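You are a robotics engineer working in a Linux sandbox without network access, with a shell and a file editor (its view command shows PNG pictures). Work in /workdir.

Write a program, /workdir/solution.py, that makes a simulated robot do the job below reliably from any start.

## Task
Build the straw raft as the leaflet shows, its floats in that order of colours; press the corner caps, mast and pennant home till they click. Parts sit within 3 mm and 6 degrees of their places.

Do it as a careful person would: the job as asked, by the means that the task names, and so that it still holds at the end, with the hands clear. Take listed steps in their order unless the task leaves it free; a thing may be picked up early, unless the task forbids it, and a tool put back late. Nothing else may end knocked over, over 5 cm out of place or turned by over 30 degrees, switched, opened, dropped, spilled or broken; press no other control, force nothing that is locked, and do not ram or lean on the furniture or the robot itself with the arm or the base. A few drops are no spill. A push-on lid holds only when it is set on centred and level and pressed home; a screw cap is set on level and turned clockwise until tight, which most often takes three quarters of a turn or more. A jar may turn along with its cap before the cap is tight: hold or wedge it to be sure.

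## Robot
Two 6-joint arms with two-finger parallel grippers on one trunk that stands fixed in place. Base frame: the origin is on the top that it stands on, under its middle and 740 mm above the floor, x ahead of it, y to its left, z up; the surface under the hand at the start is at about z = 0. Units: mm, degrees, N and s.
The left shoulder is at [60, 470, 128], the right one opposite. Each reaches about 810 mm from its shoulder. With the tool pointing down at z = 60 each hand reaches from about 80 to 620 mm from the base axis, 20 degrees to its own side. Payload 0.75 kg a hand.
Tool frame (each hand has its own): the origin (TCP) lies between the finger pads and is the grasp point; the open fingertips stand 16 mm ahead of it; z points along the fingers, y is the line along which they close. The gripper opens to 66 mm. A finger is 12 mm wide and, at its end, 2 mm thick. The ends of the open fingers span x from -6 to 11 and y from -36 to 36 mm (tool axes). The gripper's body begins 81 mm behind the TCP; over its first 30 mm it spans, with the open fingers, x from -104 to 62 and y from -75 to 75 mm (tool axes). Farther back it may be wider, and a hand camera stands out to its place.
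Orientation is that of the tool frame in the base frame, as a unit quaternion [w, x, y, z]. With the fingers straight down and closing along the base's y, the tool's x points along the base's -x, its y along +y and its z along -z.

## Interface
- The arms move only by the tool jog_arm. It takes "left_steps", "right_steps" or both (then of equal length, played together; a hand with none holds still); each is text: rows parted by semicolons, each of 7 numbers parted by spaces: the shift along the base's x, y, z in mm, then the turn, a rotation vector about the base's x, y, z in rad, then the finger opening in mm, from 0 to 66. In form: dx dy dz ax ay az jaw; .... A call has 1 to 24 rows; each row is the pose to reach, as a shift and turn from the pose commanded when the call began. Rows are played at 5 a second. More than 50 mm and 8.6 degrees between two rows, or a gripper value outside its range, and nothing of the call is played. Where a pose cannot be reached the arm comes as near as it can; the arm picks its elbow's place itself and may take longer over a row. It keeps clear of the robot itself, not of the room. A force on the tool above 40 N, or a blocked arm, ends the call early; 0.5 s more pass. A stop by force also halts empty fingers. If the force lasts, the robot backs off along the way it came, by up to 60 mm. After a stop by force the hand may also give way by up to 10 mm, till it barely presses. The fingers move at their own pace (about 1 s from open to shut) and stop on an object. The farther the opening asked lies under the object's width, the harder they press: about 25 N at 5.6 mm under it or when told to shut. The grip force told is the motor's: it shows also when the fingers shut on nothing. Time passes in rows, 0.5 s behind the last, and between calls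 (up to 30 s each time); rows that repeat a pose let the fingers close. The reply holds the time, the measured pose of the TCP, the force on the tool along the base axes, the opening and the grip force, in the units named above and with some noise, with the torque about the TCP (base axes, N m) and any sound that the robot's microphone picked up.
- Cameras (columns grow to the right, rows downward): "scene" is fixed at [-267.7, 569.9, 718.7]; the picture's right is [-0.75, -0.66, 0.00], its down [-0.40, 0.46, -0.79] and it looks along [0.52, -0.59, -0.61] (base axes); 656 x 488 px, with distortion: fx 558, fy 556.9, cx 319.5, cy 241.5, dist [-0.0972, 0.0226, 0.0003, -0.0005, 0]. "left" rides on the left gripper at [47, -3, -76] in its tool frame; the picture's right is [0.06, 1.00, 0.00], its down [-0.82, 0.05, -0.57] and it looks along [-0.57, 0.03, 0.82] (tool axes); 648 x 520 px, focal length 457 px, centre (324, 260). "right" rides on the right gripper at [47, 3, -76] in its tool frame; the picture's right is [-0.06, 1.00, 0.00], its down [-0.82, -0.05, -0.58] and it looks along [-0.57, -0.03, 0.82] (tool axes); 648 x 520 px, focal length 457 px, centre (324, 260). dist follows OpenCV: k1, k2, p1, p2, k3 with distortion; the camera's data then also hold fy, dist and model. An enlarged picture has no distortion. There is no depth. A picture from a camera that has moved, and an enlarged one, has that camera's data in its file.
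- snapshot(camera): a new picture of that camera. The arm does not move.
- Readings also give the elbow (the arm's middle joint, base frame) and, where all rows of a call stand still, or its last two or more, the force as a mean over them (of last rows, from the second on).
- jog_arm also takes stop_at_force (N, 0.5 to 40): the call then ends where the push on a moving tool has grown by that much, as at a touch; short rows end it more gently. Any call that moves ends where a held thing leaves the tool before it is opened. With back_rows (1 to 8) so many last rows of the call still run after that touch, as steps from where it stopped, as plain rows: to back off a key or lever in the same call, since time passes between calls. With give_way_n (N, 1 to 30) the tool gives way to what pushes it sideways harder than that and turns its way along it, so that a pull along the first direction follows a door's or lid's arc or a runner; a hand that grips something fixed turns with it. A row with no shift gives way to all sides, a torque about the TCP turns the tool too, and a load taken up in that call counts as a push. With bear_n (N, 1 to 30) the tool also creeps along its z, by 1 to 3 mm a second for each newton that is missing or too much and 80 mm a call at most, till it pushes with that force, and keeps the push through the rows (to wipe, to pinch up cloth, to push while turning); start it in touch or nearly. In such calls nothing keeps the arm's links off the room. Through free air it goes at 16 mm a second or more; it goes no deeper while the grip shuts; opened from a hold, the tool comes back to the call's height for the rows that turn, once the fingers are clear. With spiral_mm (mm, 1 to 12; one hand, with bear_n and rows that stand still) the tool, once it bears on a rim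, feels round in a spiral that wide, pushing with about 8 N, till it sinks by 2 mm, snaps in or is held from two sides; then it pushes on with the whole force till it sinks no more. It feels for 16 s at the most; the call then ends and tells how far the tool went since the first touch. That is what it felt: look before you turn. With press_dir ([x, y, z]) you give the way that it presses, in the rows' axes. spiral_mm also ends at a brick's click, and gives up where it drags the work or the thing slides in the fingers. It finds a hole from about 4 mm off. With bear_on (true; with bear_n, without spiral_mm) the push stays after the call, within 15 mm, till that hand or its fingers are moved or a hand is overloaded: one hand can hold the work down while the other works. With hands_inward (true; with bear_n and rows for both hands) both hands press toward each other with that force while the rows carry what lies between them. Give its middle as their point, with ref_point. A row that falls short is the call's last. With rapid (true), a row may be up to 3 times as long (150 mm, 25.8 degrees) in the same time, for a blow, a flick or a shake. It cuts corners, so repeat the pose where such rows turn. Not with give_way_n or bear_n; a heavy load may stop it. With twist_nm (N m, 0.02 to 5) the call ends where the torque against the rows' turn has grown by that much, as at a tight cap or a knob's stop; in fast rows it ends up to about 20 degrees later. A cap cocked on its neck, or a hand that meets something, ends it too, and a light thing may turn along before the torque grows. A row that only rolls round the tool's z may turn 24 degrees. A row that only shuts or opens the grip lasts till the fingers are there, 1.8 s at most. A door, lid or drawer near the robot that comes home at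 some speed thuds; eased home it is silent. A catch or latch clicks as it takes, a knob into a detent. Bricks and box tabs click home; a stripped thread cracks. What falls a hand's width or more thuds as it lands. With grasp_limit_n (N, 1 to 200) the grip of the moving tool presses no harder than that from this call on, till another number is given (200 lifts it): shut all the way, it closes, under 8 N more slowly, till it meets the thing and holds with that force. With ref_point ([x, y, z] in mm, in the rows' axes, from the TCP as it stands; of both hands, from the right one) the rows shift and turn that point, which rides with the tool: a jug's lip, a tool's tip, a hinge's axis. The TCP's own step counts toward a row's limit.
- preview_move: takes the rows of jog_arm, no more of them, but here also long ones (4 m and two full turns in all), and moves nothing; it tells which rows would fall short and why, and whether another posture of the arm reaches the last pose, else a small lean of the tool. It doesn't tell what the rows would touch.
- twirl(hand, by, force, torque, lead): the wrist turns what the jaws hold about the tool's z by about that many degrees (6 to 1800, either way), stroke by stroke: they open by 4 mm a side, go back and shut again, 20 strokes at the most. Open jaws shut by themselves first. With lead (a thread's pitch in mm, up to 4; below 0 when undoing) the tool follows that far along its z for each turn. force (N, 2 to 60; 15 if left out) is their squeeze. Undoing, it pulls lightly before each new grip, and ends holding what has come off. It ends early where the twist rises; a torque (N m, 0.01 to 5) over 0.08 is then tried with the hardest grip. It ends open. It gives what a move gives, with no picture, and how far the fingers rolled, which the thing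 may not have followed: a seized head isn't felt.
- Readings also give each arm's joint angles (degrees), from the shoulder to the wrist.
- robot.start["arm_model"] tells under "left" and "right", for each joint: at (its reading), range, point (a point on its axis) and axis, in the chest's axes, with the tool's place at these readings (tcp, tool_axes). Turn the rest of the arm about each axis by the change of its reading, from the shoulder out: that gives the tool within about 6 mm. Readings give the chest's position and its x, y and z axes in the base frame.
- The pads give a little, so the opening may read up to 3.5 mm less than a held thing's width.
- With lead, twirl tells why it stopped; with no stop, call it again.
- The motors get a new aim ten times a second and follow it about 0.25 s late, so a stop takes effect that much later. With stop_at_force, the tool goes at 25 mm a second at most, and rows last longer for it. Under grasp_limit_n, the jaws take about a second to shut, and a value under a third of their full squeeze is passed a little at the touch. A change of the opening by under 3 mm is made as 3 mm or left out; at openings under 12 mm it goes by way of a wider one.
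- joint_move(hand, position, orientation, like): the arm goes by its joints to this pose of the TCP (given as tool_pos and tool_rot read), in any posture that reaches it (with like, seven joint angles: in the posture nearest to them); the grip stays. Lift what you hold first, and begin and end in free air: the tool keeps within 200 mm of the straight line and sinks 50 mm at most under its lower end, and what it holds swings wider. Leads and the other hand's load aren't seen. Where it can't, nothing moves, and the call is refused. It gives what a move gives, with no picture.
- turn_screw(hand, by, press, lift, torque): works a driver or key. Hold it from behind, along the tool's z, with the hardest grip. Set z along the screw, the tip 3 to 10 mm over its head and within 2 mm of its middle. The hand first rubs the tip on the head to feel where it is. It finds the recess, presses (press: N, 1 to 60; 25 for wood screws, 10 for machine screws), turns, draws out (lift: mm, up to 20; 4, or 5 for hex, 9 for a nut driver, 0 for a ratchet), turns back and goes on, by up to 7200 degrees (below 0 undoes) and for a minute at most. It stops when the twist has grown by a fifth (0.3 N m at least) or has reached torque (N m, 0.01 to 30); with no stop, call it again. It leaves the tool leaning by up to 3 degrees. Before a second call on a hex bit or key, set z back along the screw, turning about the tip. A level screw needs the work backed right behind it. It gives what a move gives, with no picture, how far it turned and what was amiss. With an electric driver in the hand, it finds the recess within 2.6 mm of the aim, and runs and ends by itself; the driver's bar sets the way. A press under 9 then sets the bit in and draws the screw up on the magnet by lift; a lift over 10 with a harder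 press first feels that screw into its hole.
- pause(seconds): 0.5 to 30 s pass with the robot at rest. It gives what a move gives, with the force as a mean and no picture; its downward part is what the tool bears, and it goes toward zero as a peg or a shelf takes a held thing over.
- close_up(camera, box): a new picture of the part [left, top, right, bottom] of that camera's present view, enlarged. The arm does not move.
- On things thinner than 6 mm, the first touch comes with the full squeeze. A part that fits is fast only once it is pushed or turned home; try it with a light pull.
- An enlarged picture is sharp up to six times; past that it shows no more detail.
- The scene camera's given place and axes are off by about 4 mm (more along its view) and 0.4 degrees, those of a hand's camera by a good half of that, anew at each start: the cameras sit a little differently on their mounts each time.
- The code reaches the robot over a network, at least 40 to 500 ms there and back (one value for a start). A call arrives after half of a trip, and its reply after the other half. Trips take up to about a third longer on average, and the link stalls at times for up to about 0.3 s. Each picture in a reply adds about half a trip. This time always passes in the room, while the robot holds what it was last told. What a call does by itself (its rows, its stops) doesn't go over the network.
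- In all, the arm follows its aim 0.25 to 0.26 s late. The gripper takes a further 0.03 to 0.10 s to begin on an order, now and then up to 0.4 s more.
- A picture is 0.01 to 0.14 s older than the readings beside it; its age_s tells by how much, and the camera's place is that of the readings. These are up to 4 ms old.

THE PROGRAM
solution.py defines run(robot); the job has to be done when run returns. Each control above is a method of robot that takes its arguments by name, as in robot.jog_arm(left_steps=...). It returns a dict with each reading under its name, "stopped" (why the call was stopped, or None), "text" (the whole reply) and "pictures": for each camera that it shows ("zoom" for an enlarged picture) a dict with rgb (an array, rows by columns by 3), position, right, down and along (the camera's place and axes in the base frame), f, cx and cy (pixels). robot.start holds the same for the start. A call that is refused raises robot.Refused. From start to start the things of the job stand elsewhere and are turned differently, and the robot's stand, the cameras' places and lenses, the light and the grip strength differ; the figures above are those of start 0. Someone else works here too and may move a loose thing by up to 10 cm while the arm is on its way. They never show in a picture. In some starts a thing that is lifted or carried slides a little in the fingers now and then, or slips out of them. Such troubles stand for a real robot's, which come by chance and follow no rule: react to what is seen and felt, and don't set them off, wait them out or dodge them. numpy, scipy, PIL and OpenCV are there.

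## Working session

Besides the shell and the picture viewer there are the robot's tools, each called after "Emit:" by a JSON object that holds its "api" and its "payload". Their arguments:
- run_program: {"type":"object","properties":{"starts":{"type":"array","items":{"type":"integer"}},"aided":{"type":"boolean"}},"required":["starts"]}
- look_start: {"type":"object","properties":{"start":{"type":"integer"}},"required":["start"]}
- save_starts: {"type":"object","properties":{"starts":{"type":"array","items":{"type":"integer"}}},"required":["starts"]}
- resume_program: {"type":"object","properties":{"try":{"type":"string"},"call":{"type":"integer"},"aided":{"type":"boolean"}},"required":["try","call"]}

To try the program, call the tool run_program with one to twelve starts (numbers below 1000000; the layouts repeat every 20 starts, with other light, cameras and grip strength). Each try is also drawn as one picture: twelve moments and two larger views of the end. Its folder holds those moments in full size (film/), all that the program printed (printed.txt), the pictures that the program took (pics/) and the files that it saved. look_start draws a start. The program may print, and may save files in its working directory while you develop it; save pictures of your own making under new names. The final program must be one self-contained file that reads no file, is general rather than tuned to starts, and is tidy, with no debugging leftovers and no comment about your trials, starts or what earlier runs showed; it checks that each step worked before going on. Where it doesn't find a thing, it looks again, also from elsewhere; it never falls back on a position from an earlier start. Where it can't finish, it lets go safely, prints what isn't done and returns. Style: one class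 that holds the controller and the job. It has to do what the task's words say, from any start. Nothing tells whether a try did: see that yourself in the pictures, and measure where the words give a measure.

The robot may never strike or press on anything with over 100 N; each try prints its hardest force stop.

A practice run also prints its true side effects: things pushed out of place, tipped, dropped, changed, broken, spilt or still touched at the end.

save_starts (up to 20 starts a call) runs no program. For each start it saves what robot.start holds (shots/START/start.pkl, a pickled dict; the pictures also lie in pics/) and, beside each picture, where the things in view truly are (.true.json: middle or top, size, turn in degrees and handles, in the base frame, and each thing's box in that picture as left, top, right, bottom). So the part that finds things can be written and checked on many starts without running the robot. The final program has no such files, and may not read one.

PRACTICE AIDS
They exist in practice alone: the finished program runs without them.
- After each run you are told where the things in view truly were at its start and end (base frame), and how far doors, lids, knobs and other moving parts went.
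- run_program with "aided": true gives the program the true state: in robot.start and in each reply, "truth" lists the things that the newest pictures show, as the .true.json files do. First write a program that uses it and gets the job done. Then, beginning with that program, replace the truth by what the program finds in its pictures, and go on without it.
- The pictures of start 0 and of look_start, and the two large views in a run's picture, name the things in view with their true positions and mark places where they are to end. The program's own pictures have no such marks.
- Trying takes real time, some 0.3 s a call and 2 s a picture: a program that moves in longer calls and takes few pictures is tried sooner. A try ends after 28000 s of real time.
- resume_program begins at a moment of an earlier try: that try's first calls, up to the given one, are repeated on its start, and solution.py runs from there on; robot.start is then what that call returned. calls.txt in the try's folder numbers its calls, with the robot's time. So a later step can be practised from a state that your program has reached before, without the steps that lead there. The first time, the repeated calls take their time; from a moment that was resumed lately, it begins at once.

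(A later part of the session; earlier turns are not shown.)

```bash
cd /workdir && cat src/b_vision.py src/d_arm.py
```

```text
# ---------------------------------------------------------------- pictures
# A colour is a stretch in the plane of log(red / green) and log(blue / green), measured from the board's wood,
# which takes out the camera's cast. Hiders are (shape, pose in the camera's frame, whether it is black).

COLOURS = {
    "white": ((-0.16, 0.16), (-0.06, 0.17)), "wood": ((-0.02, 0.03), (0.09, -0.14)),
    "brown": ((0.21, -0.13), (0.42, -0.42)), "orange": ((0.42, -0.55), (0.85, -1.20)),
    "yellow": ((0.03, -0.65), (0.08, -1.60)), "red": ((0.75, 0.03), (1.50, 0.10)),
    "green": ((-0.38, -0.12), (-0.90, -0.65)), "blue": ((-0.40, 0.60), (-0.85, 0.95)),
    "purple": ((0.22, 0.62), (0.48, 1.05)), "pink": ((0.22, 0.32), (0.55, 0.38)),
}
WIDE = Record(f=457.0, centre=np.array([323.5, 259.5]), size=np.array([648, 520]))


def tint(rgb):
    light = np.log(rgb + 6)
    return light[..., 0] - light[..., 1], light[..., 2] - light[..., 1]


def likeness(view, rgb, colour, faded=0.0):
    """How surely each pixel has that colour, or that colour faded by so much, from 0 to 1."""
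    light = rgb.max(-1) / view.wood.max()
    a, b = (own - wood for own, wood in zip(tint(rgb), tint(view.wood)))
    if colour == "black":
        return np.clip((0.68 - light) / 0.25, 0, 1) * np.clip((0.42 - np.hypot(a + 0.1, b - 0.25)) / 0.15, 0, 1)
    apart = {}
    for name, ((a0, b0), (a1, b1)) in COLOURS.items():
        t = np.clip(((a - a0) * (a1 - a0) + (b - b0) * (b1 - b0)) / ((a1 - a0) ** 2 + (b1 - b0) ** 2), 0, 1)
        apart[name] = np.hypot(a - a0 - t * (a1 - a0), b - b0 - t * (b1 - b0))
    own = apart.pop(colour) - faded * max(np.hypot(*COLOURS[colour][0]) - 0.25, 0)
    sure = np.clip(0.5 + (np.min(list(apart.values()), axis=0) - own) / 0.1, 0, 1)
    return sure * np.clip((light - (0.3 if colour == "white" else 0.08)) / 0.15, 0, 1)


def wood_of(rgb):
    """The colour of the board in a picture that shows much of it: the warmer of its pale surfaces."""
    a, b = tint(rgb)
    pale = (np.abs(a - b - 0.4) < 0.3) & (np.abs(a + b + 0.08) < 0.2) & (rgb.max(-1) > 70)
    if pale.mean() < 0.02:
        return np.median(rgb, axis=(0, 1))
    return np.median(rgb[pale & (a - b >= np.median((a - b)[pale]))], axis=0)


def project(view, points):
    """Pixels of points given in the camera's frame."""
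    return points[..., :2] / np.maximum(points[..., 2:], 1e-3) * view.f + view.centre


def sight_lines(view, pixels):
    return np.c_[(pixels - view.centre) / view.f, np.ones(len(pixels))]


def in_picture(view, points, margin=4):
    pixels = project(view, points)
    return (points[..., 2] > 15) & np.all((pixels > margin) & (pixels < view.size - margin), axis=-1)


def read(image, pixels):
    """The image's values at those pixels."""
    u, v = np.moveaxis(np.clip(pixels + 0.5, 0, np.array(image.shape[1::-1]) - 1).astype(int), -1, 0)
    return image[v, u]


def hidden(hiders, points, black=False):
    """Which points (in the camera's frame) are hidden; a black thing is also lost before another black one."""
    lost = np.zeros(len(points), bool)
    for part, T, is_black in hiders:
        back = inv(T)
        lost[~lost] = blocked(part, back[:3, 3], carry(back, points[~lost]), 9.0 if black and is_black else 0.99)
    return lost


def silhouette(view, hiders):
    """The pixels that these shapes cover, with a margin."""
    mask = np.zeros(view.rgb.shape[:2], np.uint8)
    for part, T, _ in hiders:
        for s in part.solids:
            corners = carry(T, s.corners)
            if corners[:, 2].max() > 15:
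                corners[:, 2] = np.maximum(corners[:, 2], 5)
                cv2.fillConvexPoly(mask, cv2.convexHull(np.rint(project(view, corners)).astype(np.int32)), 1)
    return cv2.dilate(mask, np.ones((7, 7))) > 0


def edge_samples(view, kind, T, hiders):
    """The edge points that the view should show of a thing whose pose in the camera's frame is T."""
    eye, columns = inv(T)[:3, 3], []
    for number, (part, colour) in enumerate(kind.parts):
        place, tangent, out, off, crease = contours(part, eye)
        keep = in_picture(view, carry(T, place))
        keep &= np.linalg.norm(np.cross(tangent, unit(place - eye)), axis=1) > 0.25
        keep[keep] = ~blocked(kind.body, eye, (place + 0.4 * off)[keep])
        place, tangent, out, crease = (column[keep] for column in (place, tangent, out, crease))
        across = unit(np.cross(tangent, place - eye))
        across *= np.where((across * out).sum(1) < 0, -1, 1)[:, None]
        seen = carry(T, place)
        beside = across * (2.5 * seen[:, 2:] / view.f)
        sides = carry(T, np.vstack([place + 1.5 * beside, place - 1.5 * beside]))
        keep = ~hidden(hiders, sides, colour == "black").reshape(2, -1).any(0)
        inner = crease | blocked(part, eye, place + beside, 9.0)
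        normal = unit((across @ T[:3, :3].T)[:, :2])
        columns.append([c[keep] for c in (place, project(view, seen), normal, inner, np.full(len(place), number))])
    place, pixel, normal, inner, owner = (np.concatenate(column) for column in zip(*columns))
    return Record(place=place, pixel=pixel, normal=normal, inner=inner, owner=owner)


def edge_scores(view, kind, samples, reach):
    """Along each sample's normal: the contrast, and how well each spot passes for that edge."""
    offsets = np.arange(-reach - 4, reach + 5)
    tangent = samples.normal[:, ::-1] * (1, -1)
    profile = 0
    for side in (-1.2, 0, 1.2):
        spots = (samples.pixel + side * tangent)[:, None] + offsets[:, None] * samples.normal[:, None]
        profile = profile + cv2.remap(view.rgb, spots.astype(np.float32), None, cv2.INTER_LINEAR,
                                      borderMode=cv2.BORDER_REPLICATE) / 3
    contrast = np.linalg.norm(profile[:, 4:-2] - profile[:, 2:-4], axis=2)
    level = np.linalg.norm(profile, axis=2) + 1
    suits = np.zeros(contrast.shape)
    for number, (_, colour) in enumerate(kind.parts):
        mine = samples.owner == number
        like, nearly = likeness(view, profile[mine], colour), likeness(view, profile[mine], colour, 0.8)
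        inside, outside = np.maximum(nearly[:, :-6], nearly[:, 1:-5]), np.minimum(like[:, 6:], like[:, 5:-1])
        brighter = np.log(level[mine, :-6] / level[mine, 6:]) * {"white": 1, "black": -0.4}.get(colour, 0)
        suits[mine] = np.where(samples.inner[mine, None], 0.6 * np.maximum(inside, outside),
                               inside * (1 - 0.85 * outside * np.clip(1 - brighter / 0.2, 0, 1)))
    strength = contrast / (4 + 0.07 * level[:, 3:-3])
    return contrast, suits * strength ** 2 / (1 + strength ** 2)


def edge_peaks(contrast, score, reach):
    """The best three edges along each normal: offsets in pixels, and scores."""
    before, here, after = contrast[:, :-2], contrast[:, 1:-1], contrast[:, 2:]
    peak = (here > before) & (here >= after)
    offset = np.arange(-reach, reach + 1) + 0.5 * (after - before) / np.maximum(2 * here - before - after, 1e-6)
    score = score[:, 1:-1] * peak
    best = np.argsort(-score, axis=1)[:, :3]
    score = np.take_along_axis(score, best, 1)
    return np.where(score > 0, np.take_along_axis(offset, best, 1), 0), score


def edge_rates(view, samples, T):
    """How far each sample has gone along its normal at pose T, and its rates for a step of T."""
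    seen = carry(T, samples.place)
    gone = ((project(view, seen) - samples.pixel) * samples.normal).sum(1)
    pull = np.c_[samples.normal, -(samples.normal * seen[:, :2]).sum(1) / seen[:, 2]] * (view.f / seen[:, 2:])
    pull = pull @ T[:3, :3]
    return gone, np.c_[pull, np.cross(samples.place, pull)]


def edge_weights(view, samples, share):
    """The samples' weight matrix as a diagonal less one rank: an outline may look a little swollen as a whole."""
    weight = share / ((0.45 + 0.15 * view.zoom) ** 2 * max(1.0, share.sum() / 40))
    outline = weight * ~samples.inner
    return weight, outline / np.sqrt(outline.sum() + 1 / (0.3 + 0.1 * view.zoom) ** 2)


def best_step(score, rates, strayed, root, reach, dice):
    """A random search, then a sweep along each axis, for the step that lays the most samples on edges."""
    some = slice(None, None, len(rates) // 500 + 1)
    score, rates, origin = score[some].astype(np.float32), rates[some] @ root, np.linalg.solve(root, strayed)

    def ranked(tries):
        columns = np.clip(np.rint(tries @ rates.T).astype(int) + reach + 1, 0, score.shape[1] - 1)
        worth = soft[np.arange(len(rates)), columns].mean(1) - 0.002 * ((tries + origin) ** 2).sum(1)
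        return tries[np.argsort(-worth)]

    best, spread = np.zeros(6), np.eye(6) * min(1.2, reach / 2 / np.linalg.norm(rates, axis=1).max())
    for blur in reach / np.array([7, 10, 14, 20, 30]):
        soft = cv2.GaussianBlur(cv2.dilate(score, np.ones((1, 2 * int(blur) + 1))), (0, 1), max(blur, 0.7))
        soft[:, [0, -1]] = 0
        elite = ranked(best + np.vstack([np.zeros(6), dice.normal(size=(500, 6))]) @ spread.T)[:20]
        best = elite[0]
        spread = np.linalg.cholesky((elite - best).T @ (elite - best) / 20 + 0.02 * spread @ spread.T)
    for axis in unit(np.linalg.inv(root).T):
        best = ranked(best + np.outer(np.linspace(-3, 3, 81), axis))[0]
    return root @ best


def fit_edges(view, kind, expected, doubt, hiders, start=None):
    """Fits a thing's pose (in the camera's frame; doubt is its covariance) to the edges in the picture. Gives the
    pose, what the picture tells of it (an information matrix) and how well the edges match; None if too few show."""
    doubt = kind.free @ doubt @ kind.free + 1e-9 * np.eye(6)
    firmness, root, dice = np.linalg.inv(doubt), np.linalg.cholesky(doubt), np.random.default_rng(0)
    T, reach = (expected, None) if start is None else (start, 5)
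    for _ in range(7):
        samples = edge_samples(view, kind, T, hiders)
        if len(samples.place) < kind.enough:
            return None
        rates = edge_rates(view, samples, T)[1]
        if reach is None:
            reach = int(np.clip(2.5 * np.linalg.norm(rates @ root, axis=1).max(), 4, 60))
        contrast, score = edge_scores(view, kind, samples, reach)
        if reach > 5:
            T = T @ step(best_step(score, rates, unstep(inv(expected) @ T), root, reach, dice))
            reach = reach // 2 if reach > 20 else 5
            continue
        offset, score = edge_peaks(contrast, score, reach)
        for width in np.array([2.5, 1.8, 1.2, 0.9, 0.9]) * view.zoom ** 0.3:
            gone, rates = edge_rates(view, samples, T)
            miss = offset - gone[:, None]
            share = score / (1 + (miss / width) ** 2) ** 2
            best = share.argmax(1)[:, None]
            miss, share = np.take_along_axis(miss, best, 1)[:, 0], np.take_along_axis(share, best, 1)[:, 0]
            weight, swell = edge_weights(view, samples, share)
            weighted = rates.T * weight - np.outer(rates.T @ swell, swell)
            info = weighted @ rates
            T = T @ step(np.linalg.solve(info + firmness, weighted @ miss - firmness @ unstep(inv(expected) @ T)))
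        if np.percentile(np.abs(gone), 90) < 1.0:
            break
    met = (np.abs(miss) < 1.7 * width) & (share > 0.1)
    outline = ~samples.inner if (~samples.inner).sum() >= 8 else np.ones(len(met), bool)
    return Record(pose=T, info=info, match=met[outline].mean(), worth=share.mean(), samples=samples, share=share)


def darker_pit(view, kind, T):
    """Above 0 if the thing's hole looks dark where this pose puts it, below 0 if it doesn't."""
    if kind.pit is None or angle(-(T @ kind.pit)[:3, 3], (T @ kind.pit)[:3, 2]) > 72:
        return 0.0
    hole, face = (np.percentile(read(view.rgb, project(view, carry(T @ kind.pit, spokes(16) * radius))).sum(1), rank)
                  for radius, rank in ((3.0, 30), (6.8, 50)))
    return float(np.clip(0.72 - hole / face, -0.2, 0.2))


def explained(view, blob, points):
    """The share of a blob of pixels that each set of points covers."""
    gaps = np.linalg.norm(project(view, points)[..., None, :] - blob[::len(blob) // 60 + 1], axis=-1).min(-2)
    return np.mean(1 / (1 + (gaps / (1.5 + np.sqrt(len(blob) / 40))) ** 4), axis=-1)


def guess_pose(view, kind, rest, camera, like, blob, ground, dice):
    """The pose, resting on the map of the ground, that lays the thing best on a blob of pixels; and how well."""
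    probes = carry(rest, kind.probes)
    poses, size = about(2, dice.uniform(0, 360, 2000)), np.ptp(probes[:, :2], axis=0).max()
    pinned = carry(poses, probes[dice.integers(len(probes), size=(len(poses), 1))])[:, 0]
    rays = sight_lines(view, blob[dice.integers(len(blob), size=len(poses))]) @ camera[:3, :3].T
    level = np.full(len(poses), BOARD_TOP)
    for _ in range(2):
        along = (level + pinned[:, 2] - camera[2, 3]) / np.minimum(rays[:, 2], -0.05)
        poses[:, :2, 3] = (camera[:3, 3] + rays * along[:, None] - pinned)[:, :2]
        level = ground[cells(carry(poses, probes))].max(1)
    for spread in (5.0, 2.5, 1.2, 0):
        poses[:, 2, 3] = ground[cells(carry(poses, probes))].max(1)
        seen = carry(inv(camera) @ poses, probes)
        cover = np.where(in_picture(view, seen), read(like, project(view, seen)), 0.3).mean(1)
        best = np.argsort(-cover)[:80]
        best = best[np.argsort(-cover[best] - explained(view, blob, seen[best]))[:20]]
        if not spread:
            return poses[best[0]] @ rest, cover[best[0]]
        nudges = about(2, dice.normal(0, spread * 115 / size, (30, 20)))
        nudges[..., :2, 3] = dice.normal(0, spread, (30, 20, 2))
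        nudges[0] = np.eye(4)
        poses = (poses[best] @ nudges).reshape(-1, 4, 4)


def resting_doubt(kind, T, ground):
    """The doubt of a guessed pose: on uneven ground a thing may lie lower, and lean."""
    probes = carry(T, kind.probes)
    uneven = np.ptp(ground[cells(probes[:, None] + 3 * spokes(4))])
    axes = T[:3, np.argsort(-np.abs(T[2, :3]))[1]]
    level = pose(shift=carry(T, kind.centre)) @ about(2, heading(axes))
    length, breadth = np.ptp(carry(inv(level), probes)[:, :2], axis=0)
    leans = np.minimum(1.5 + 35 * uneven / np.array([breadth, length]), 12)
    turn = np.clip(250 / max(length, breadth), 2, 15)
    return doubt_at(doubt_of((3.5, 3.5, 0.8 + 0.5 * uneven), (*leans, turn)), inv(level) @ T)
# ---------------------------------------------------------------- the arms and the room they have

SHOULDERS = {"left": (60, 470, 128), "right": (60, -470, 128)}
JOINT_AXES = (2, 1, 1, 0, 1, 0)
JOINT_RANGE = np.array([(-150, -95, 32, -110, 12, -168), (150, 66, 172, 110, 121, 168)])
FRICTION = np.array([0.2, 0.85, 0.3, 0.02, 0.02, 0.02])     # how far a joint's command leads it while it moves
TURNABOUT = np.array([0.04, 0.35, 0.1, 0.05, 0.05, 0.05])   # the least move that is worth reversing a joint for
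STIFFNESS = np.array([1.0, 4.0, 5.5, 2.7, 2.7, 2.7])        # N m per degree
OPEN = 66.0

FINGER = block([(x, y, FINGERTIP) for x in (-1.7, 8.3) for y in (-0.1, 1.46)]
               + [(x, y, -30) for x in (-17.9, 17.4) for y in (4.4, 21.4)], 1.5)
FINGER_ROOT = shape(box((-27, 33), (4.5, 27), (-81, -29.5)).solids)
PALM = shape([box(*span).solids[0] for span in (
    ((-35, 35), (-75, 75), (-111, -81)), ((35, 62), (-20, 20), (-100, -81)),
    ((-122, -35), (-32, 32), (-155, -95)), ((-38, 38), (-38, 38), (-215, -111)))])
ARM_BASE, UPPER_ARM, FOREARM = (shape(box(*span, 50).solids) for span in (
    ((-130, 65), (-65, 65), (-128, 25)), ((-30, 75), (-35, 35), (0, 330)), ((-20, 300), (-35, 35), (-28, 28))))
TRUNK = shape(turned([(55, 0), (55, 600)], 50).solids)
FINGER_POINTS, ROOT_POINTS, PALM_POINTS = skin(FINGER, 4), skin(FINGER_ROOT, 12), skin(PALM, 12)
COARSE_POINTS = [skin(part, 30) for part in (FINGER, PALM, UPPER_ARM, FOREARM)]
MIRROR = np.diag([1.0, -1, 1, 1])
FINGERS = {1: (FINGER, FINGER_ROOT), -1: (block(carry(MIRROR, FINGER.solids[0].corners), 1.5), moved(MIRROR, FINGER_ROOT))}

CELL, CORNER, CELLS = 2.0, np.array([-140.0, -660.0]), np.array([470, 660])


def mount_of(name):
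    """A hand camera's drawn pose in its tool's frame."""
    side = 1 if name == "left" else -1
    along = unit((-0.5738, 0.0349 * side, 0.8182))
    down = unit(np.cross(along, (0.0604 * side, 0.9982, 0)))
    return pose(np.c_[np.cross(down, along), down, along], (47, -2.85 * side, -75.9))


def links(q):
    """The frames of the six joints and of the tool, seen from the shoulder."""
    q = np.moveaxis(np.asarray(q, float), -1, 0)
    frames = [about(2, q[0])]
    for link in (about(1, q[1]), at(60, 0, 300) @ about(1, q[2] - 90), about(0, q[3]),
                 at(300, 0, 0) @ about(1, q[4]), about(0, q[5]), at(200, 0, 0) @ about(1, 90)):
        frames.append(frames[-1] @ link)
    return frames


def joints_for(tools):
    """The joint angles for tool poses seen from the shoulder; out of reach, the elbow comes out straight."""
    x, y, z = np.moveaxis(tools[..., :3, 3] - 200 * tools[..., :3, 2], -1, 0)
    upper, bend, span = np.hypot(300, 60), np.arctan2(60, 300), np.sqrt(x * x + y * y + z * z)
    inner = np.arccos(np.clip((upper ** 2 + span ** 2 - 300 ** 2) / (2 * upper * span), -1, 1))
    elbow = np.arccos(np.clip((span ** 2 - upper ** 2 - 300 ** 2) / (2 * upper * 300), -1, 1))
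    arm = np.degrees([np.arctan2(y, x), np.arctan2(np.hypot(x, y), z) - inner - bend, elbow + bend])
    wrist = about(1, 90 - arm[1] - arm[2]) @ about(2, -arm[0]) @ tools @ about(1, -90)
    hand = np.degrees([np.arctan2(wrist[..., 1, 0], -wrist[..., 2, 0]), np.arccos(np.clip(wrist[..., 0, 0], -1, 1)),
                       np.arctan2(wrist[..., 0, 1], wrist[..., 0, 2])])
    return np.moveaxis(np.concatenate([arm, hand]), 0, -1)


def within(q, beyond):
    return np.all((q > JOINT_RANGE[0] - beyond) & (q < JOINT_RANGE[1] + beyond))


def strain(q):
    """How awkward each posture is; infinite beyond the joints' range."""
    spare = np.minimum((q - JOINT_RANGE[0]) / (20, 8, 45, 30, 25, 15), (JOINT_RANGE[1] - q) / (20, 8, 20, 30, 15, 15))
    cost = (np.maximum(1 - spare, 0) ** 2).sum(-1) * 3
    return np.where(spare.min(-1) > 0, cost + (q[..., 3] / 70) ** 2 + (q[..., 5] / 170) ** 2, np.inf)


def paired(points, jaw):
    """Points of one finger, as those of both at that opening."""
    points = points + (0, jaw / 2, 0)
    return np.vstack([points, points * (1, -1, 1)])


def cells(points):
    index = np.clip((points[..., :2] - CORNER) / CELL + 0.5, 0, CELLS - 1).astype(int)
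    return index[..., 0], index[..., 1]


def relief(shapes):
    """A map of the height of the shapes (with their poses) over the table."""
    top = np.zeros(CELLS, np.float32)
    for part, T in shapes:
        for s in part.solids:
            corners = carry(T, s.corners)
            (i0, i1), (j0, j1) = cells(np.array([corners.min(0) - CELL, corners.max(0) + 2 * CELL]))
            normals = s.planes[:, :3] @ T[:3, :3].T
            room = normals @ T[:3, 3] - s.planes[:, 3] + np.hypot(*normals[:, :2].T)
            room = room - np.outer(CORNER[0] + CELL * np.arange(i0, i1), normals[:, 0])[:, None]
            room = room - np.outer(CORNER[1] + CELL * np.arange(j0, j1), normals[:, 1])
            rise = np.where(np.abs(normals[:, 2]) < 1e-3, 1e-3, normals[:, 2])
            upper, lower = (room / rise)[..., rise > 0].min(-1), (room / rise)[..., rise < 0].max(-1)
            top[i0:i1, j0:j1] = np.maximum(top[i0:i1, j0:j1], np.where(upper >= lower, upper, 0))
    return top


def widened(top, margin):
    return cv2.dilate(top, cv2.getStructuringElement(cv2.MORPH_ELLIPSE, (2 * int(margin / CELL) + 1,) * 2))


def headroom(top, points):
    """How far the lowest of each set of points stays above the map."""
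    return (points[..., 2] - top[cells(points)]).min(-1)
```

```bash
cd /workdir && sed -n 1,470p src/e_job.py
```

```text
# ---------------------------------------------------------------- the controller and the job

WOBBLE = doubt_of(0.25, 0.04)       # what the arm's model leaves unexplained, anew in each posture
TINY = doubt_of(0.02, 0.005)
SHOVED = doubt_of((2, 2, 0.05), (0.03, 0.03, 1))    # how far the raft may slide as a part goes in
HARDEST = 33                        # the force reading at which a press ends
BACK_OFF = 55                       # from a grip to the pose where the hand looks at it
HOVER = 36                          # from where a fit begins up to where the part is measured
TALLEST = 170                       # a hand that searches keeps above this
REGRIP = 9                          # the cost of putting a part down on its way
SEARCH_SPOTS = [(-130, -260), (-100, 240), (-230, -60), (30, -260), (-230, 130), (-250, -270), (60, 170),
                (-80, -400), (60, -80), (-250, 290), (80, -380), (-340, -160), (-330, 100), (20, 350)]


class RaftBuilder:
    """The estimate of the scene, the control of both arms, and the job. Troubles are raised as RuntimeError."""

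    def __init__(self, robot):
        self.robot, self.dice = robot, np.random.default_rng(0)
        self.nodes, self.doubt = [], np.zeros((0, 0))
        self.arms = [self.new_arm(name) for name in SHOULDERS]
        names = ["frame", "board", "leaflet"] + [seat.name for seats in STEPS for seat in seats]
        self.things = [self.new_node(name=name, kind=KINDS[name], free=KINDS[name].free, known=False, sure=False,
                                     seat=None, clicked=False, pushed=0) for name in names]
        self.frame, self.board, self.leaflet, *self.parts = self.things
        self.fitting = None
        self.note(robot.start)

    # ------------------------------------------------------------ the estimate
    # Each node has a pose in its parent's frame and six rows in one covariance matrix.

    def new_node(self, place=np.eye(4), parent=None, doubt=TINY, free=np.eye(6), **more):
        slot = slice(len(self.doubt), len(self.doubt) + 6)
        self.doubt = block_diag(self.doubt, doubt)
        self.nodes.append(Record(slot=slot, pose=place, parent=parent, rates=np.eye(6), free=free, **more))
        return self.nodes[-1]

    def new_arm(self, name):
        base = self.new_node(at(*SHOULDERS[name]), None, doubt_of(7, 0.6))
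        chain = self.new_node(parent=base, doubt=np.eye(6) * 2.5 ** 2)
        tool = self.new_node(parent=chain, doubt=WOBBLE)
        camera = self.new_node(mount_of(name), tool, doubt_of(2.5, 0.3))
        return Record(name=name, base=base, chain=chain, tool=tool, camera=camera, readings=np.zeros(6),
                      offsets=np.zeros(6), slack=np.zeros(6), jaw=OPEN, held=None, wood=None)

    def note(self, reply):
        """Takes in the readings of a reply."""
        if self.fitting and any(sound in str(reply.get("heard")) for sound in ("snap", "click")):
            self.fitting.clicked = True
        for arm in self.arms:
            w, *xyz = reply[f"{arm.name}_tool_rot"]
            shift = np.subtract(reply[f"{arm.name}_tool_pos"], SHOULDERS[arm.name])
            before, arm.readings = arm.readings, joints_for(pose(Rotation.from_quat([*xyz, w]).as_matrix(), shift))
            arm.width, arm.force = reply[f"{arm.name}_gripper_width"], np.array(reply[f"{arm.name}_force"])
            kept, slot = np.exp(-np.abs(arm.readings - before).max() / 15), arm.tool.slot
            arm.tool.pose = step(kept * unstep(arm.tool.pose))
            self.doubt[slot] *= kept
            self.doubt[:, slot] *= kept
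            self.doubt[slot, slot] += (1 - kept ** 2) * WOBBLE
            self.refresh(arm)
        return reply

    def refresh(self, arm):
        arm.q = arm.readings + arm.offsets
        *joints, arm.chain.pose = links(arm.q)
        arm.chain.rates = np.radians([adjoint(inv(arm.chain.pose) @ joint)[:, 3 + axis]
                                      for joint, axis in zip(joints, JOINT_AXES)]).T

    def where(self, node):
        return np.eye(4) if node is None else self.where(node.parent) @ node.pose

    def rates_of(self, node):
        """How a node's pose in the room changes with each entry of the estimate."""
        if node is None:
            return np.zeros((6, len(self.doubt)))
        rates = adjoint(inv(node.pose)) @ self.rates_of(node.parent)
        rates[:, node.slot] += node.rates
        return rates

    def between(self, origin, node):
        """A node's pose as seen from another, and its rates."""
        T = inv(self.where(origin)) @ self.where(node)
        return T, node.free @ (self.rates_of(node) - adjoint(inv(T)) @ self.rates_of(origin))

    def doubt_between(self, origin, node):
        rates = self.between(origin, node)[1]
        return rates @ self.doubt @ rates.T + TINY

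    def absorb(self, origin, node, T, info):
        """Moves the estimate so that the node lies at T from the origin, and shrinks the doubt by that information."""
        rates = self.between(origin, node)[1]
        spread, seen = self.doubt @ rates.T, self.doubt_between(origin, node)
        for _ in range(2):
            change = spread @ np.linalg.solve(seen, unstep(inv(self.between(origin, node)[0]) @ T))
            for other in self.nodes:
                other.pose = other.pose @ step(change[other.slot])
            for arm in self.arms:
                arm.offsets = arm.offsets + change[arm.chain.slot]
                self.refresh(arm)
        self.doubt -= spread @ np.linalg.solve(np.eye(6) + info @ seen, info) @ spread.T
        self.doubt = (self.doubt + self.doubt.T) / 2

    def put(self, thing, T, doubt, parent=None):
        """Begins a thing's estimate anew."""
        thing.pose, thing.parent, thing.known = T, parent, True
        self.doubt[thing.slot] = self.doubt[:, thing.slot] = 0
        self.loosen(thing, doubt)

    def attach(self, thing, parent):
        """From now on the thing goes where that parent goes."""
        T, rates = self.between(parent, thing)
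        spread = rates @ self.doubt
        self.doubt[thing.slot], self.doubt[:, thing.slot] = spread, spread.T
        self.doubt[thing.slot, thing.slot] = spread @ rates.T
        thing.pose, thing.parent = T, parent

    def loosen(self, thing, doubt):
        self.doubt[thing.slot, thing.slot] += thing.free @ doubt @ thing.free

    def other(self, arm):
        return self.arms[arm is self.arms[0]]

    def holder(self, thing):
        return next((arm for arm in self.arms if arm.held is thing), None)

    # ------------------------------------------------------------ seeing

    def fingers(self, arm, width):
        """The fingers' shapes with their poses in the tool's frame."""
        return [(part, at(0, side * width / 2, 0)) for side, parts in FINGERS.items() for part in parts]

    def limbs(self, arm):
        joints, tool = [arm.base.pose @ joint for joint in links(arm.q)], self.where(arm.tool)
        return [(ARM_BASE, arm.base.pose), (UPPER_ARM, joints[1]), (FOREARM, joints[3]), (PALM, tool),
                *[(part, tool @ T) for part, T in self.fingers(arm, arm.width)]]

    def hiders(self, camera, but=(), arms=None):
        """All that may stand in a camera's way."""
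        shapes = [(t.kind.body, self.where(t), t.name == "cap") for t in self.things if t.known and t not in but]
        shapes += [(part, T, True) for arm in arms or self.arms for part, T in self.limbs(arm)]
        return [(part, inv(camera) @ T, black) for part, T, black in shapes + [(TRUNK, np.eye(4), True)]]

    def view_of(self, arm, picture):
        rgb = cv2.GaussianBlur(picture["rgb"].astype(np.float32), (0, 0), 0.6)
        view = Record(arm=arm, rgb=rgb, size=np.array(rgb.shape[1::-1]), f=picture["f"], zoom=1.0,
                      centre=np.array([picture["cx"], picture["cy"]]) - 0.5, wood=arm.wood)
        if self.board.known:
            camera = self.where(arm.camera)
            spots = carry(inv(camera) @ self.where(self.board), BOARD_SPOTS)
            spots = spots[in_picture(view, spots)]
            spots = spots[~hidden(self.hiders(camera), spots)]
            if len(spots) > 25:
                view.wood = arm.wood = np.median(read(rgb, project(view, spots)), axis=0)
        if view.wood is None:
            view.wood = wood_of(rgb)
        return view

    def look(self, arm):
        return self.view_of(arm, self.robot.snapshot(camera=arm.name)["pictures"][arm.name])

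    def look_closely(self, wide, point, radius):
        """An enlarged picture of the room round a point of the wide one, in the same light."""
        seen = carry(inv(self.where(wide.arm.camera)), point)
        half = wide.size * min(max(radius * wide.f / seen[2] / wide.size[1], 0.1), 0.5)
        middle = np.clip(project(wide, seen), half, wide.size - half)
        left, top, right, bottom = (int(edge) for edge in (*(middle - half), *(middle + half)))
        reply = self.robot.close_up(camera=wide.arm.name, box=[left, top, right, bottom])
        picture = reply["pictures"]["zoom"]
        rgb = cv2.GaussianBlur(picture["rgb"].astype(np.float32), (0, 0), 1.0)
        gain = np.median(rgb, axis=(0, 1)) / np.maximum(np.median(wide.rgb[top:bottom, left:right], axis=(0, 1)), 1)
        return Record(arm=wide.arm, rgb=rgb, size=np.array(rgb.shape[1::-1]), f=picture["f"], wood=wide.wood * gain,
                      centre=np.array([picture["cx"], picture["cy"]]) - 0.5, zoom=picture["f"] / wide.f)

    def track(self, view, thing, doubts=(TINY,)):
        """Measures a thing near its estimate, adding each doubt in turn till it fits.
        True if it is there, False if it should show and doesn't, None if too little of it can show."""
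        camera, verdict = view.arm.camera, None
        hiders = self.hiders(self.where(camera), [thing])
        for doubt in doubts:
            fit = fit_edges(view, thing.kind, self.between(camera, thing)[0],
                            self.doubt_between(camera, thing) + doubt, hiders)
            if fit is None:
                break
            if fit.match > thing.kind.match:
                self.loosen(thing, doubt)
                self.absorb(camera, thing, fit.pose, fit.info * thing.kind.trust)
                return True
            verdict = False
        return verdict

    def is_reversed(self, view, thing):
        """Whether the picture fits a thing better with its ends swapped."""
        kind, camera = thing.kind, view.arm.camera
        if kind.flip is None:
            return False
        T, hiders = self.between(camera, thing)[0], self.hiders(self.where(camera), [thing])
        fits = [fit_edges(view, kind, T @ turn, doubt_of(0.3, 0.5), hiders) for turn in (np.eye(4), kind.flip)]
        now, flipped = (fit.worth + darker_pit(view, kind, fit.pose) if fit else 0 for fit in fits)
        return flipped > now + 0.02

    def ground(self, thing):
        """A map of what that thing may lie on."""
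        if thing is self.frame:
            return np.full(CELLS, BOARD_TOP, np.float32)
        raft = [(t.kind.body, self.where(t)) for t in self.things if t.seat or t is self.frame]
        return relief([(self.board.kind.floor, self.where(self.board))] + raft)

    def find(self, view, thing):
        """Looks in the whole picture for a thing of that kind besides the known ones: its pose, doubt and fit."""
        kind, camera, ground = thing.kind, self.where(view.arm.camera), self.ground(thing)
        hiders = self.hiders(camera, [thing])
        alike = [t.kind.body for t in self.things if t.kind.colour == kind.colour or t is self.leaflet]
        like = likeness(view, view.rgb, kind.colour)
        if kind.colour == "white":
            like *= cv2.morphologyEx(likeness(view, view.rgb, "wood"), cv2.MORPH_CLOSE, np.ones((61, 61)))
        like[silhouette(view, [h for h in hiders if h[2] or any(h[0] is body for body in alike)])] = 0.3
        mask = cv2.morphologyEx((like > 0.5).astype(np.uint8), cv2.MORPH_CLOSE, np.ones((5, 5)))
        _, labels, stats, middles = cv2.connectedComponentsWithStats(mask)
        for label in 1 + np.argsort(-stats[1:, 4])[:12]:
            ray = camera[:3, :3] @ sight_lines(view, middles[[label]])[0]
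            area = stats[label, 4] * (camera[2, 3] / max(-ray[2], 0.05) / view.f) ** 2
            if 0.1 < area / kind.area < 6:
                found = self.explain(view, thing, like, np.argwhere(labels == label)[:, ::-1], ground, hiders)
                if found:
                    return found
        return None

    def explain(self, view, thing, like, blob, ground, hiders):
        """The way of resting that explains a blob of pixels best; None if none does, or if too much is hidden."""
        kind, camera, options = thing.kind, self.where(view.arm.camera), []
        for number, rest in enumerate(kind.rests):
            first, cover = guess_pose(view, kind, rest, camera, like, blob, ground, self.dice)
            middle = at(*carry(first, kind.centre))
            for turn in kind.turns if cover > 0.5 else ():
                T = middle @ about(2, turn) @ inv(middle) @ first
                probes = carry(inv(camera) @ T, kind.probes)
                if np.mean(in_picture(view, probes) & ~hidden([h for h in hiders if h[2]], probes)) < kind.shown:
                    if number == 0:
                        return None
                    continue
                doubt = doubt_of(12, 3) if thing is self.frame else resting_doubt(kind, T, ground)
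                fit = fit_edges(view, kind, inv(camera) @ T, doubt, hiders)
                if fit and fit.match > kind.match + 0.15:
                    worth = (fit.worth + darker_pit(view, kind, fit.pose) + 0.03 * (number == 0)
                             + 0.5 * explained(view, blob, carry(fit.pose, kind.probes)))
                    options.append(Record(pose=T, doubt=doubt, fit=fit, worth=worth))
            if options and options[-1].fit.match > 0.85 and view.zoom == 1:
                break
        return max(options, key=lambda option: option.worth, default=None)

    def discover(self, view, thing):
        """Finds a part in the picture and takes it into the estimate. How a cap lies is told from close up."""
        found = self.find(view, thing)
        if found and thing.name == "cap":
            view = self.look_closely(view, carry(found.pose, thing.kind.centre), 22)
            found = self.find(view, thing)
        if not found:
            return False
        self.put(thing, found.pose, found.doubt)
        thing.known = self.refit(view, thing, found.fit.pose)
        thing.sure, thing.eye = False, self.where(view.arm.camera)[:3, 3]
        return thing.known

    def refit(self, view, thing, start):
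        """Measures a thing that was found at that pose in the camera's frame."""
        camera = view.arm.camera
        fit = fit_edges(view, thing.kind, self.between(camera, thing)[0], self.doubt_between(camera, thing),
                        self.hiders(self.where(camera), [thing]), start)
        if fit is None or fit.match < thing.kind.match:
            return False
        self.absorb(camera, thing, fit.pose, fit.info)
        return True

    def find_frame(self, view):
        """Finds the frame anywhere in the picture, be it new, or moved, or seen by an arm that is still far off."""
        found, was_known = self.find(view, self.frame), self.frame.known
        if not found:
            return False
        twin = HALF_TURNS[int(found.pose[:3, 0] @ self.frame.pose[:3, 0] < 0)]
        if not was_known:
            self.put(self.frame, found.pose @ twin, doubt_of((30, 30, 0.05), (0.02, 0.02, 5)))
        seen = self.refit(view, self.frame, found.fit.pose @ twin)
        self.frame.known = seen or was_known
        return seen

    def scan(self, view):
        """Measures all that the picture shows, and finds what is missing. A second viewpoint makes a find sure."""
        for thing in self.things:
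            if thing.known and not self.holder(thing):
                loose = thing in self.parts and not thing.seat
                seen = self.track(view, thing, (TINY, doubt_of(3, 4)) if loose else (TINY,))
                if loose and seen is False:
                    thing.known = False
                if loose and seen and np.linalg.norm(self.where(view.arm.camera)[:3, 3] - thing.eye) > 70:
                    thing.sure = True
        absent = set()
        for thing in self.parts:
            if not thing.known and thing.name not in absent and not self.discover(view, thing):
                absent.add(thing.name)

    # ------------------------------------------------------------ moving

    def posture(self, arm, tools):
        return joints_for(inv(arm.base.pose) @ tools @ inv(arm.tool.pose))

    def tools(self, arm, q):
        return arm.base.pose @ links(q)[-1] @ arm.tool.pose

    def jog(self, arm, rows, **options):
        text = "; ".join(" ".join(f"{number:.5f}" for number in (*row, arm.jaw)) for row in rows)
        try:
            reply = self.note(self.robot.jog_arm(**{f"{arm.name}_steps": text}, **options))
        except self.robot.Refused as refusal:
            raise RuntimeError(f"a move was refused: {refusal}") from refusal
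        if arm.held and arm.width < arm.held.kind.width - 5:
            lost, arm.held = arm.held, None
            self.attach(lost, None)
            lost.known = False
            raise RuntimeError(f"the {lost.name} slipped out of the {arm.name} hand")
        if reply["stopped"]:
            arm.slack = np.zeros(6)
            raise RuntimeError(f"the {arm.name} arm was stopped: {reply['stopped']}")
        return reply

    def play(self, arm, path, rest=0, pace=40):
        """Moves through these postures. Each joint's command leads it by its friction, the way it is to go."""
        last, aims = arm.readings, [arm.readings + arm.slack * FRICTION]
        for goal in np.array(path) - arm.offsets:
            change, last = goal - last, goal
            arm.slack = np.where(np.abs(change) > TURNABOUT, np.sign(change),
                                 np.clip(arm.slack + change / FRICTION, -1, 1))
            aim = goal + arm.slack * FRICTION
            strides = np.abs(steps_between(links(np.linspace(aims[-1], aim, 9))[-1]))
            count = 8 * max(np.linalg.norm(strides[:, :3], axis=1).max() / pace,
                            np.linalg.norm(strides[:, 3:], axis=1).max() / np.radians(7.5))
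            aims += list(np.linspace(aims[-1], aim, int(count) + 2)[1:])
        poses = links(aims + aims[-1:] * rest)[-1]
        for first in range(0, len(poses) - 1, 22):
            self.jog(arm, np.vstack([steps_between(np.array([poses[first], T])) for T in poses[first + 1:first + 23]]))

    def line(self, arm, start, goal, spacing=20):
        """The postures along a straight way of the tool, after its start."""
        count = int(np.linalg.norm(goal[:3, 3] - start[:3, 3]) / spacing) + 1
        turn = unstep(inv(start) @ goal)[3:]
        return [self.posture(arm, pose(start[:3, :3], start[:3, 3] + part * (goal - start)[:3, 3])
                             @ step(np.r_[0, 0, 0, part * turn])) for part in np.arange(1, count + 1) / count]

    def shift(self, arm, by, rest=0, spacing=12):
        """Moves the tool straight, as far as the arm reaches."""
        now = self.where(arm.tool)
        path = [q for q in self.line(arm, now, at(*by) @ now, spacing) if q[2] > 22]
        if path:
            self.play(arm, path, rest)

    def set_jaw(self, arm, opening, rows=2, **options):
        arm.jaw = opening
        self.jog(arm, np.zeros((rows, 6)), **options)

    def ease(self, arm, goal, way, short, points, stride=2.5, free=True):
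        """Brings the tool along a way to stand that far short of the goal, steering the given points of it by its
        readings. Plain shifts in short steps keep the joints' friction steady, so it turns only if it has to and is
        free to. It ends early where it is held up. Gives how far it is from the goal, along the way and across."""
        lag, start_force = 0.0, arm.force @ way
        left, across, skew = self.offset(arm, goal, way, points)
        for _ in range(40):
            if left < short + 0.8 or lag > 11 or lag > 2 and arm.force @ way - start_force > 12:
                break
            advance, astray = min(max(stride, 0.4 * (left - short - 10)), 25), np.linalg.norm(across)
            if free and left - short > 6 and (skew > 0.9 or left - short > 12 and (skew > 0.6 or astray > 3)):
                advance = max(advance, 4)
                self.play(arm, [self.posture(arm, at(*way * (left - advance)) @ goal)])
            else:
                advance *= 0.5 if free and astray > 2 else 1
                self.nudge(arm, -way * advance - across * (0.75 if free else 0.4) * min(1, 2.5 / (astray + 0.01)))
            before, (left, across, skew) = left, self.offset(arm, goal, way, points)
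            lag = max(lag + advance - max(before - left, 0) * 2, 0)
        return left, np.linalg.norm(across) + skew

    def nudge(self, arm, by):
        """A plain shift of the tool, with a lead for the waist's friction where that turns about."""
        tool, before = self.where(arm.tool), arm.q
        sideways = np.cross(UP, tool[:3, 3] - arm.base.pose[:3, 3])
        wish, waist = by @ unit(sideways), arm.slack[0]
        if abs(wish) < 0.25:
            by = by - wish * unit(sideways)
        else:
            by = by + 0.6 * (np.sign(wish) - waist) * np.radians(FRICTION[0]) * sideways
            waist = np.sign(wish)
        asked = self.posture(arm, at(*by) @ tool) - before
        self.jog(arm, [np.r_[by, 0, 0, 0]])
        gone = arm.q - before
        arm.slack = np.where(np.abs(gone) > 0.2, np.sign(gone), np.clip(arm.slack + asked / FRICTION, -1, 1))
        arm.slack[0] = np.sign(gone[0]) if abs(gone[0]) > 0.2 else waist

    def offset(self, arm, goal, way, points):
        """How far these points of the tool are from their goal along the way, their shift across it, and their skew."""
        tool = self.where(arm.tool)
        off = carry(tool, points) - carry(goal, points)
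        across = off - np.outer(off @ way, way)
        lean = max(angle(tool[:3, axis], goal[:3, axis]) for axis in range(3))
        return off.mean(0) @ way, across.mean(0), max(np.linalg.norm(across - across.mean(0), axis=1).max(), lean - 0.7)

    def heights(self, but=None):
        """A map of all that stands in the room, but for what is held."""
        shapes = [(t.kind.body, self.where(t)) for t in self.things if t.known and t is not but and not self.holder(t)]
        return relief(shapes + [(TRUNK, np.eye(4))] + [(ARM_BASE, arm.base.pose) for arm in self.arms])

    def hand_points(self, arm):
        load = [carry(arm.held.pose, arm.held.kind.cloud)] if arm.held else []
        return np.vstack([paired(np.vstack([FINGER_POINTS[::4], ROOT_POINTS]), arm.held.kind.width if arm.held else OPEN),
                          PALM_POINTS, *load])

    def arm_points(self, arm, q):
        """A few points all over an arm in that posture, with what it holds."""
        joints, (finger, palm, upper, fore) = arm.base.pose @ np.array(links(q)), COARSE_POINTS
        load = [carry(arm.held.pose, arm.held.kind.cloud[::6])] if arm.held else []
        hand = np.vstack([paired(finger, arm.width), paired(ROOT_POINTS[::6], arm.width), palm, *load])
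        return np.vstack([carry(joints[-1], hand), carry(joints[1], upper), carry(joints[3], fore)])

    def gap(self, arm, q, others):
        return cdist(self.arm_points(arm, q), others).min()

    def route(self, arm, goal, floor=0, margin=14):
        """Postures that lead to the goal clear of everything: straight up, across, and straight down."""
        top, hand = np.maximum(widened(self.heights(), margin), floor), self.hand_points(arm)
        others = self.arm_points(self.other(arm), self.other(arm).q)
        least = min(30, self.gap(arm, arm.q, others) - 2)

        def apart(postures):
            return all(within(q, 6) and self.gap(arm, q, others) > least for q in postures)

        def free(a, b):
            postures = np.linspace(a, b, int(np.abs(b - a).max() / 1.5) + 2)
            return headroom(top, carry(self.tools(arm, postures), hand)).min() > 12 and apart(postures[1::2])

        def ways_up(q):
            tool = self.tools(arm, q)
            straight = [[q] + (self.line(arm, tool, at(0, 0, rise) @ tool, 30) if rise else [])
                        for rise in (0, 15, 30, 50, 80, 120, 170, 230)]
            swung = [[q] + [q - (0, 2 * n + 2, 0, 0, -n - 1, 0) for n in range(count)] for count in (3, 5, 8, 12)]
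            straight, swung = ([way for way in ways if apart(way[1:]) and free(way[-1], way[-1])]
                               for ways in (straight, swung))
            return straight + (swung if len(straight) < 3 else [])

        pairs = sorted(product(ways_up(arm.q), ways_up(goal)), key=lambda pair: len(pair[0]) + len(pair[1]))
        if not apart([goal]):
            return None
        for attempt in range(len(pairs) + 150 if pairs else 0):
            up, down = pairs[attempt % len(pairs)]
            corners = [up[-1], down[-1]]
            if attempt >= len(pairs):
                spread = np.array([25, 20, 20, 20, 25, 30]) * (0.3 + attempt / 120)
                corners.insert(1, self.dice.normal((up[-1] + down[-1]) / 2 - (0, 0.6 * spread[1], 0, 0, 0, 0), spread))
            if all(free(a, b) for a, b in zip(corners, corners[1:])):
                return up[1:] + corners[len(up) == 1:] + down[::-1][len(down) == 1:]
        return self.route(arm, goal, floor, margin - 6) if margin > 6 else None

    def travel(self, arm, tool, floor=0):
        """Takes the tool to that pose, first clearing the other arm away if it has to."""
        goal = self.posture(arm, tool)
        if not np.isfinite(strain(goal)):
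            raise RuntimeError(f"the {arm.name} arm does not reach the place")
        path = self.route(arm, goal, floor)
        if path is None:
            self.park(self.other(arm))
            path = self.route(arm, goal, floor)
        if path is None:
            raise RuntimeError(f"the {arm.name} arm has no free way")
        self.follow(arm, path)
```

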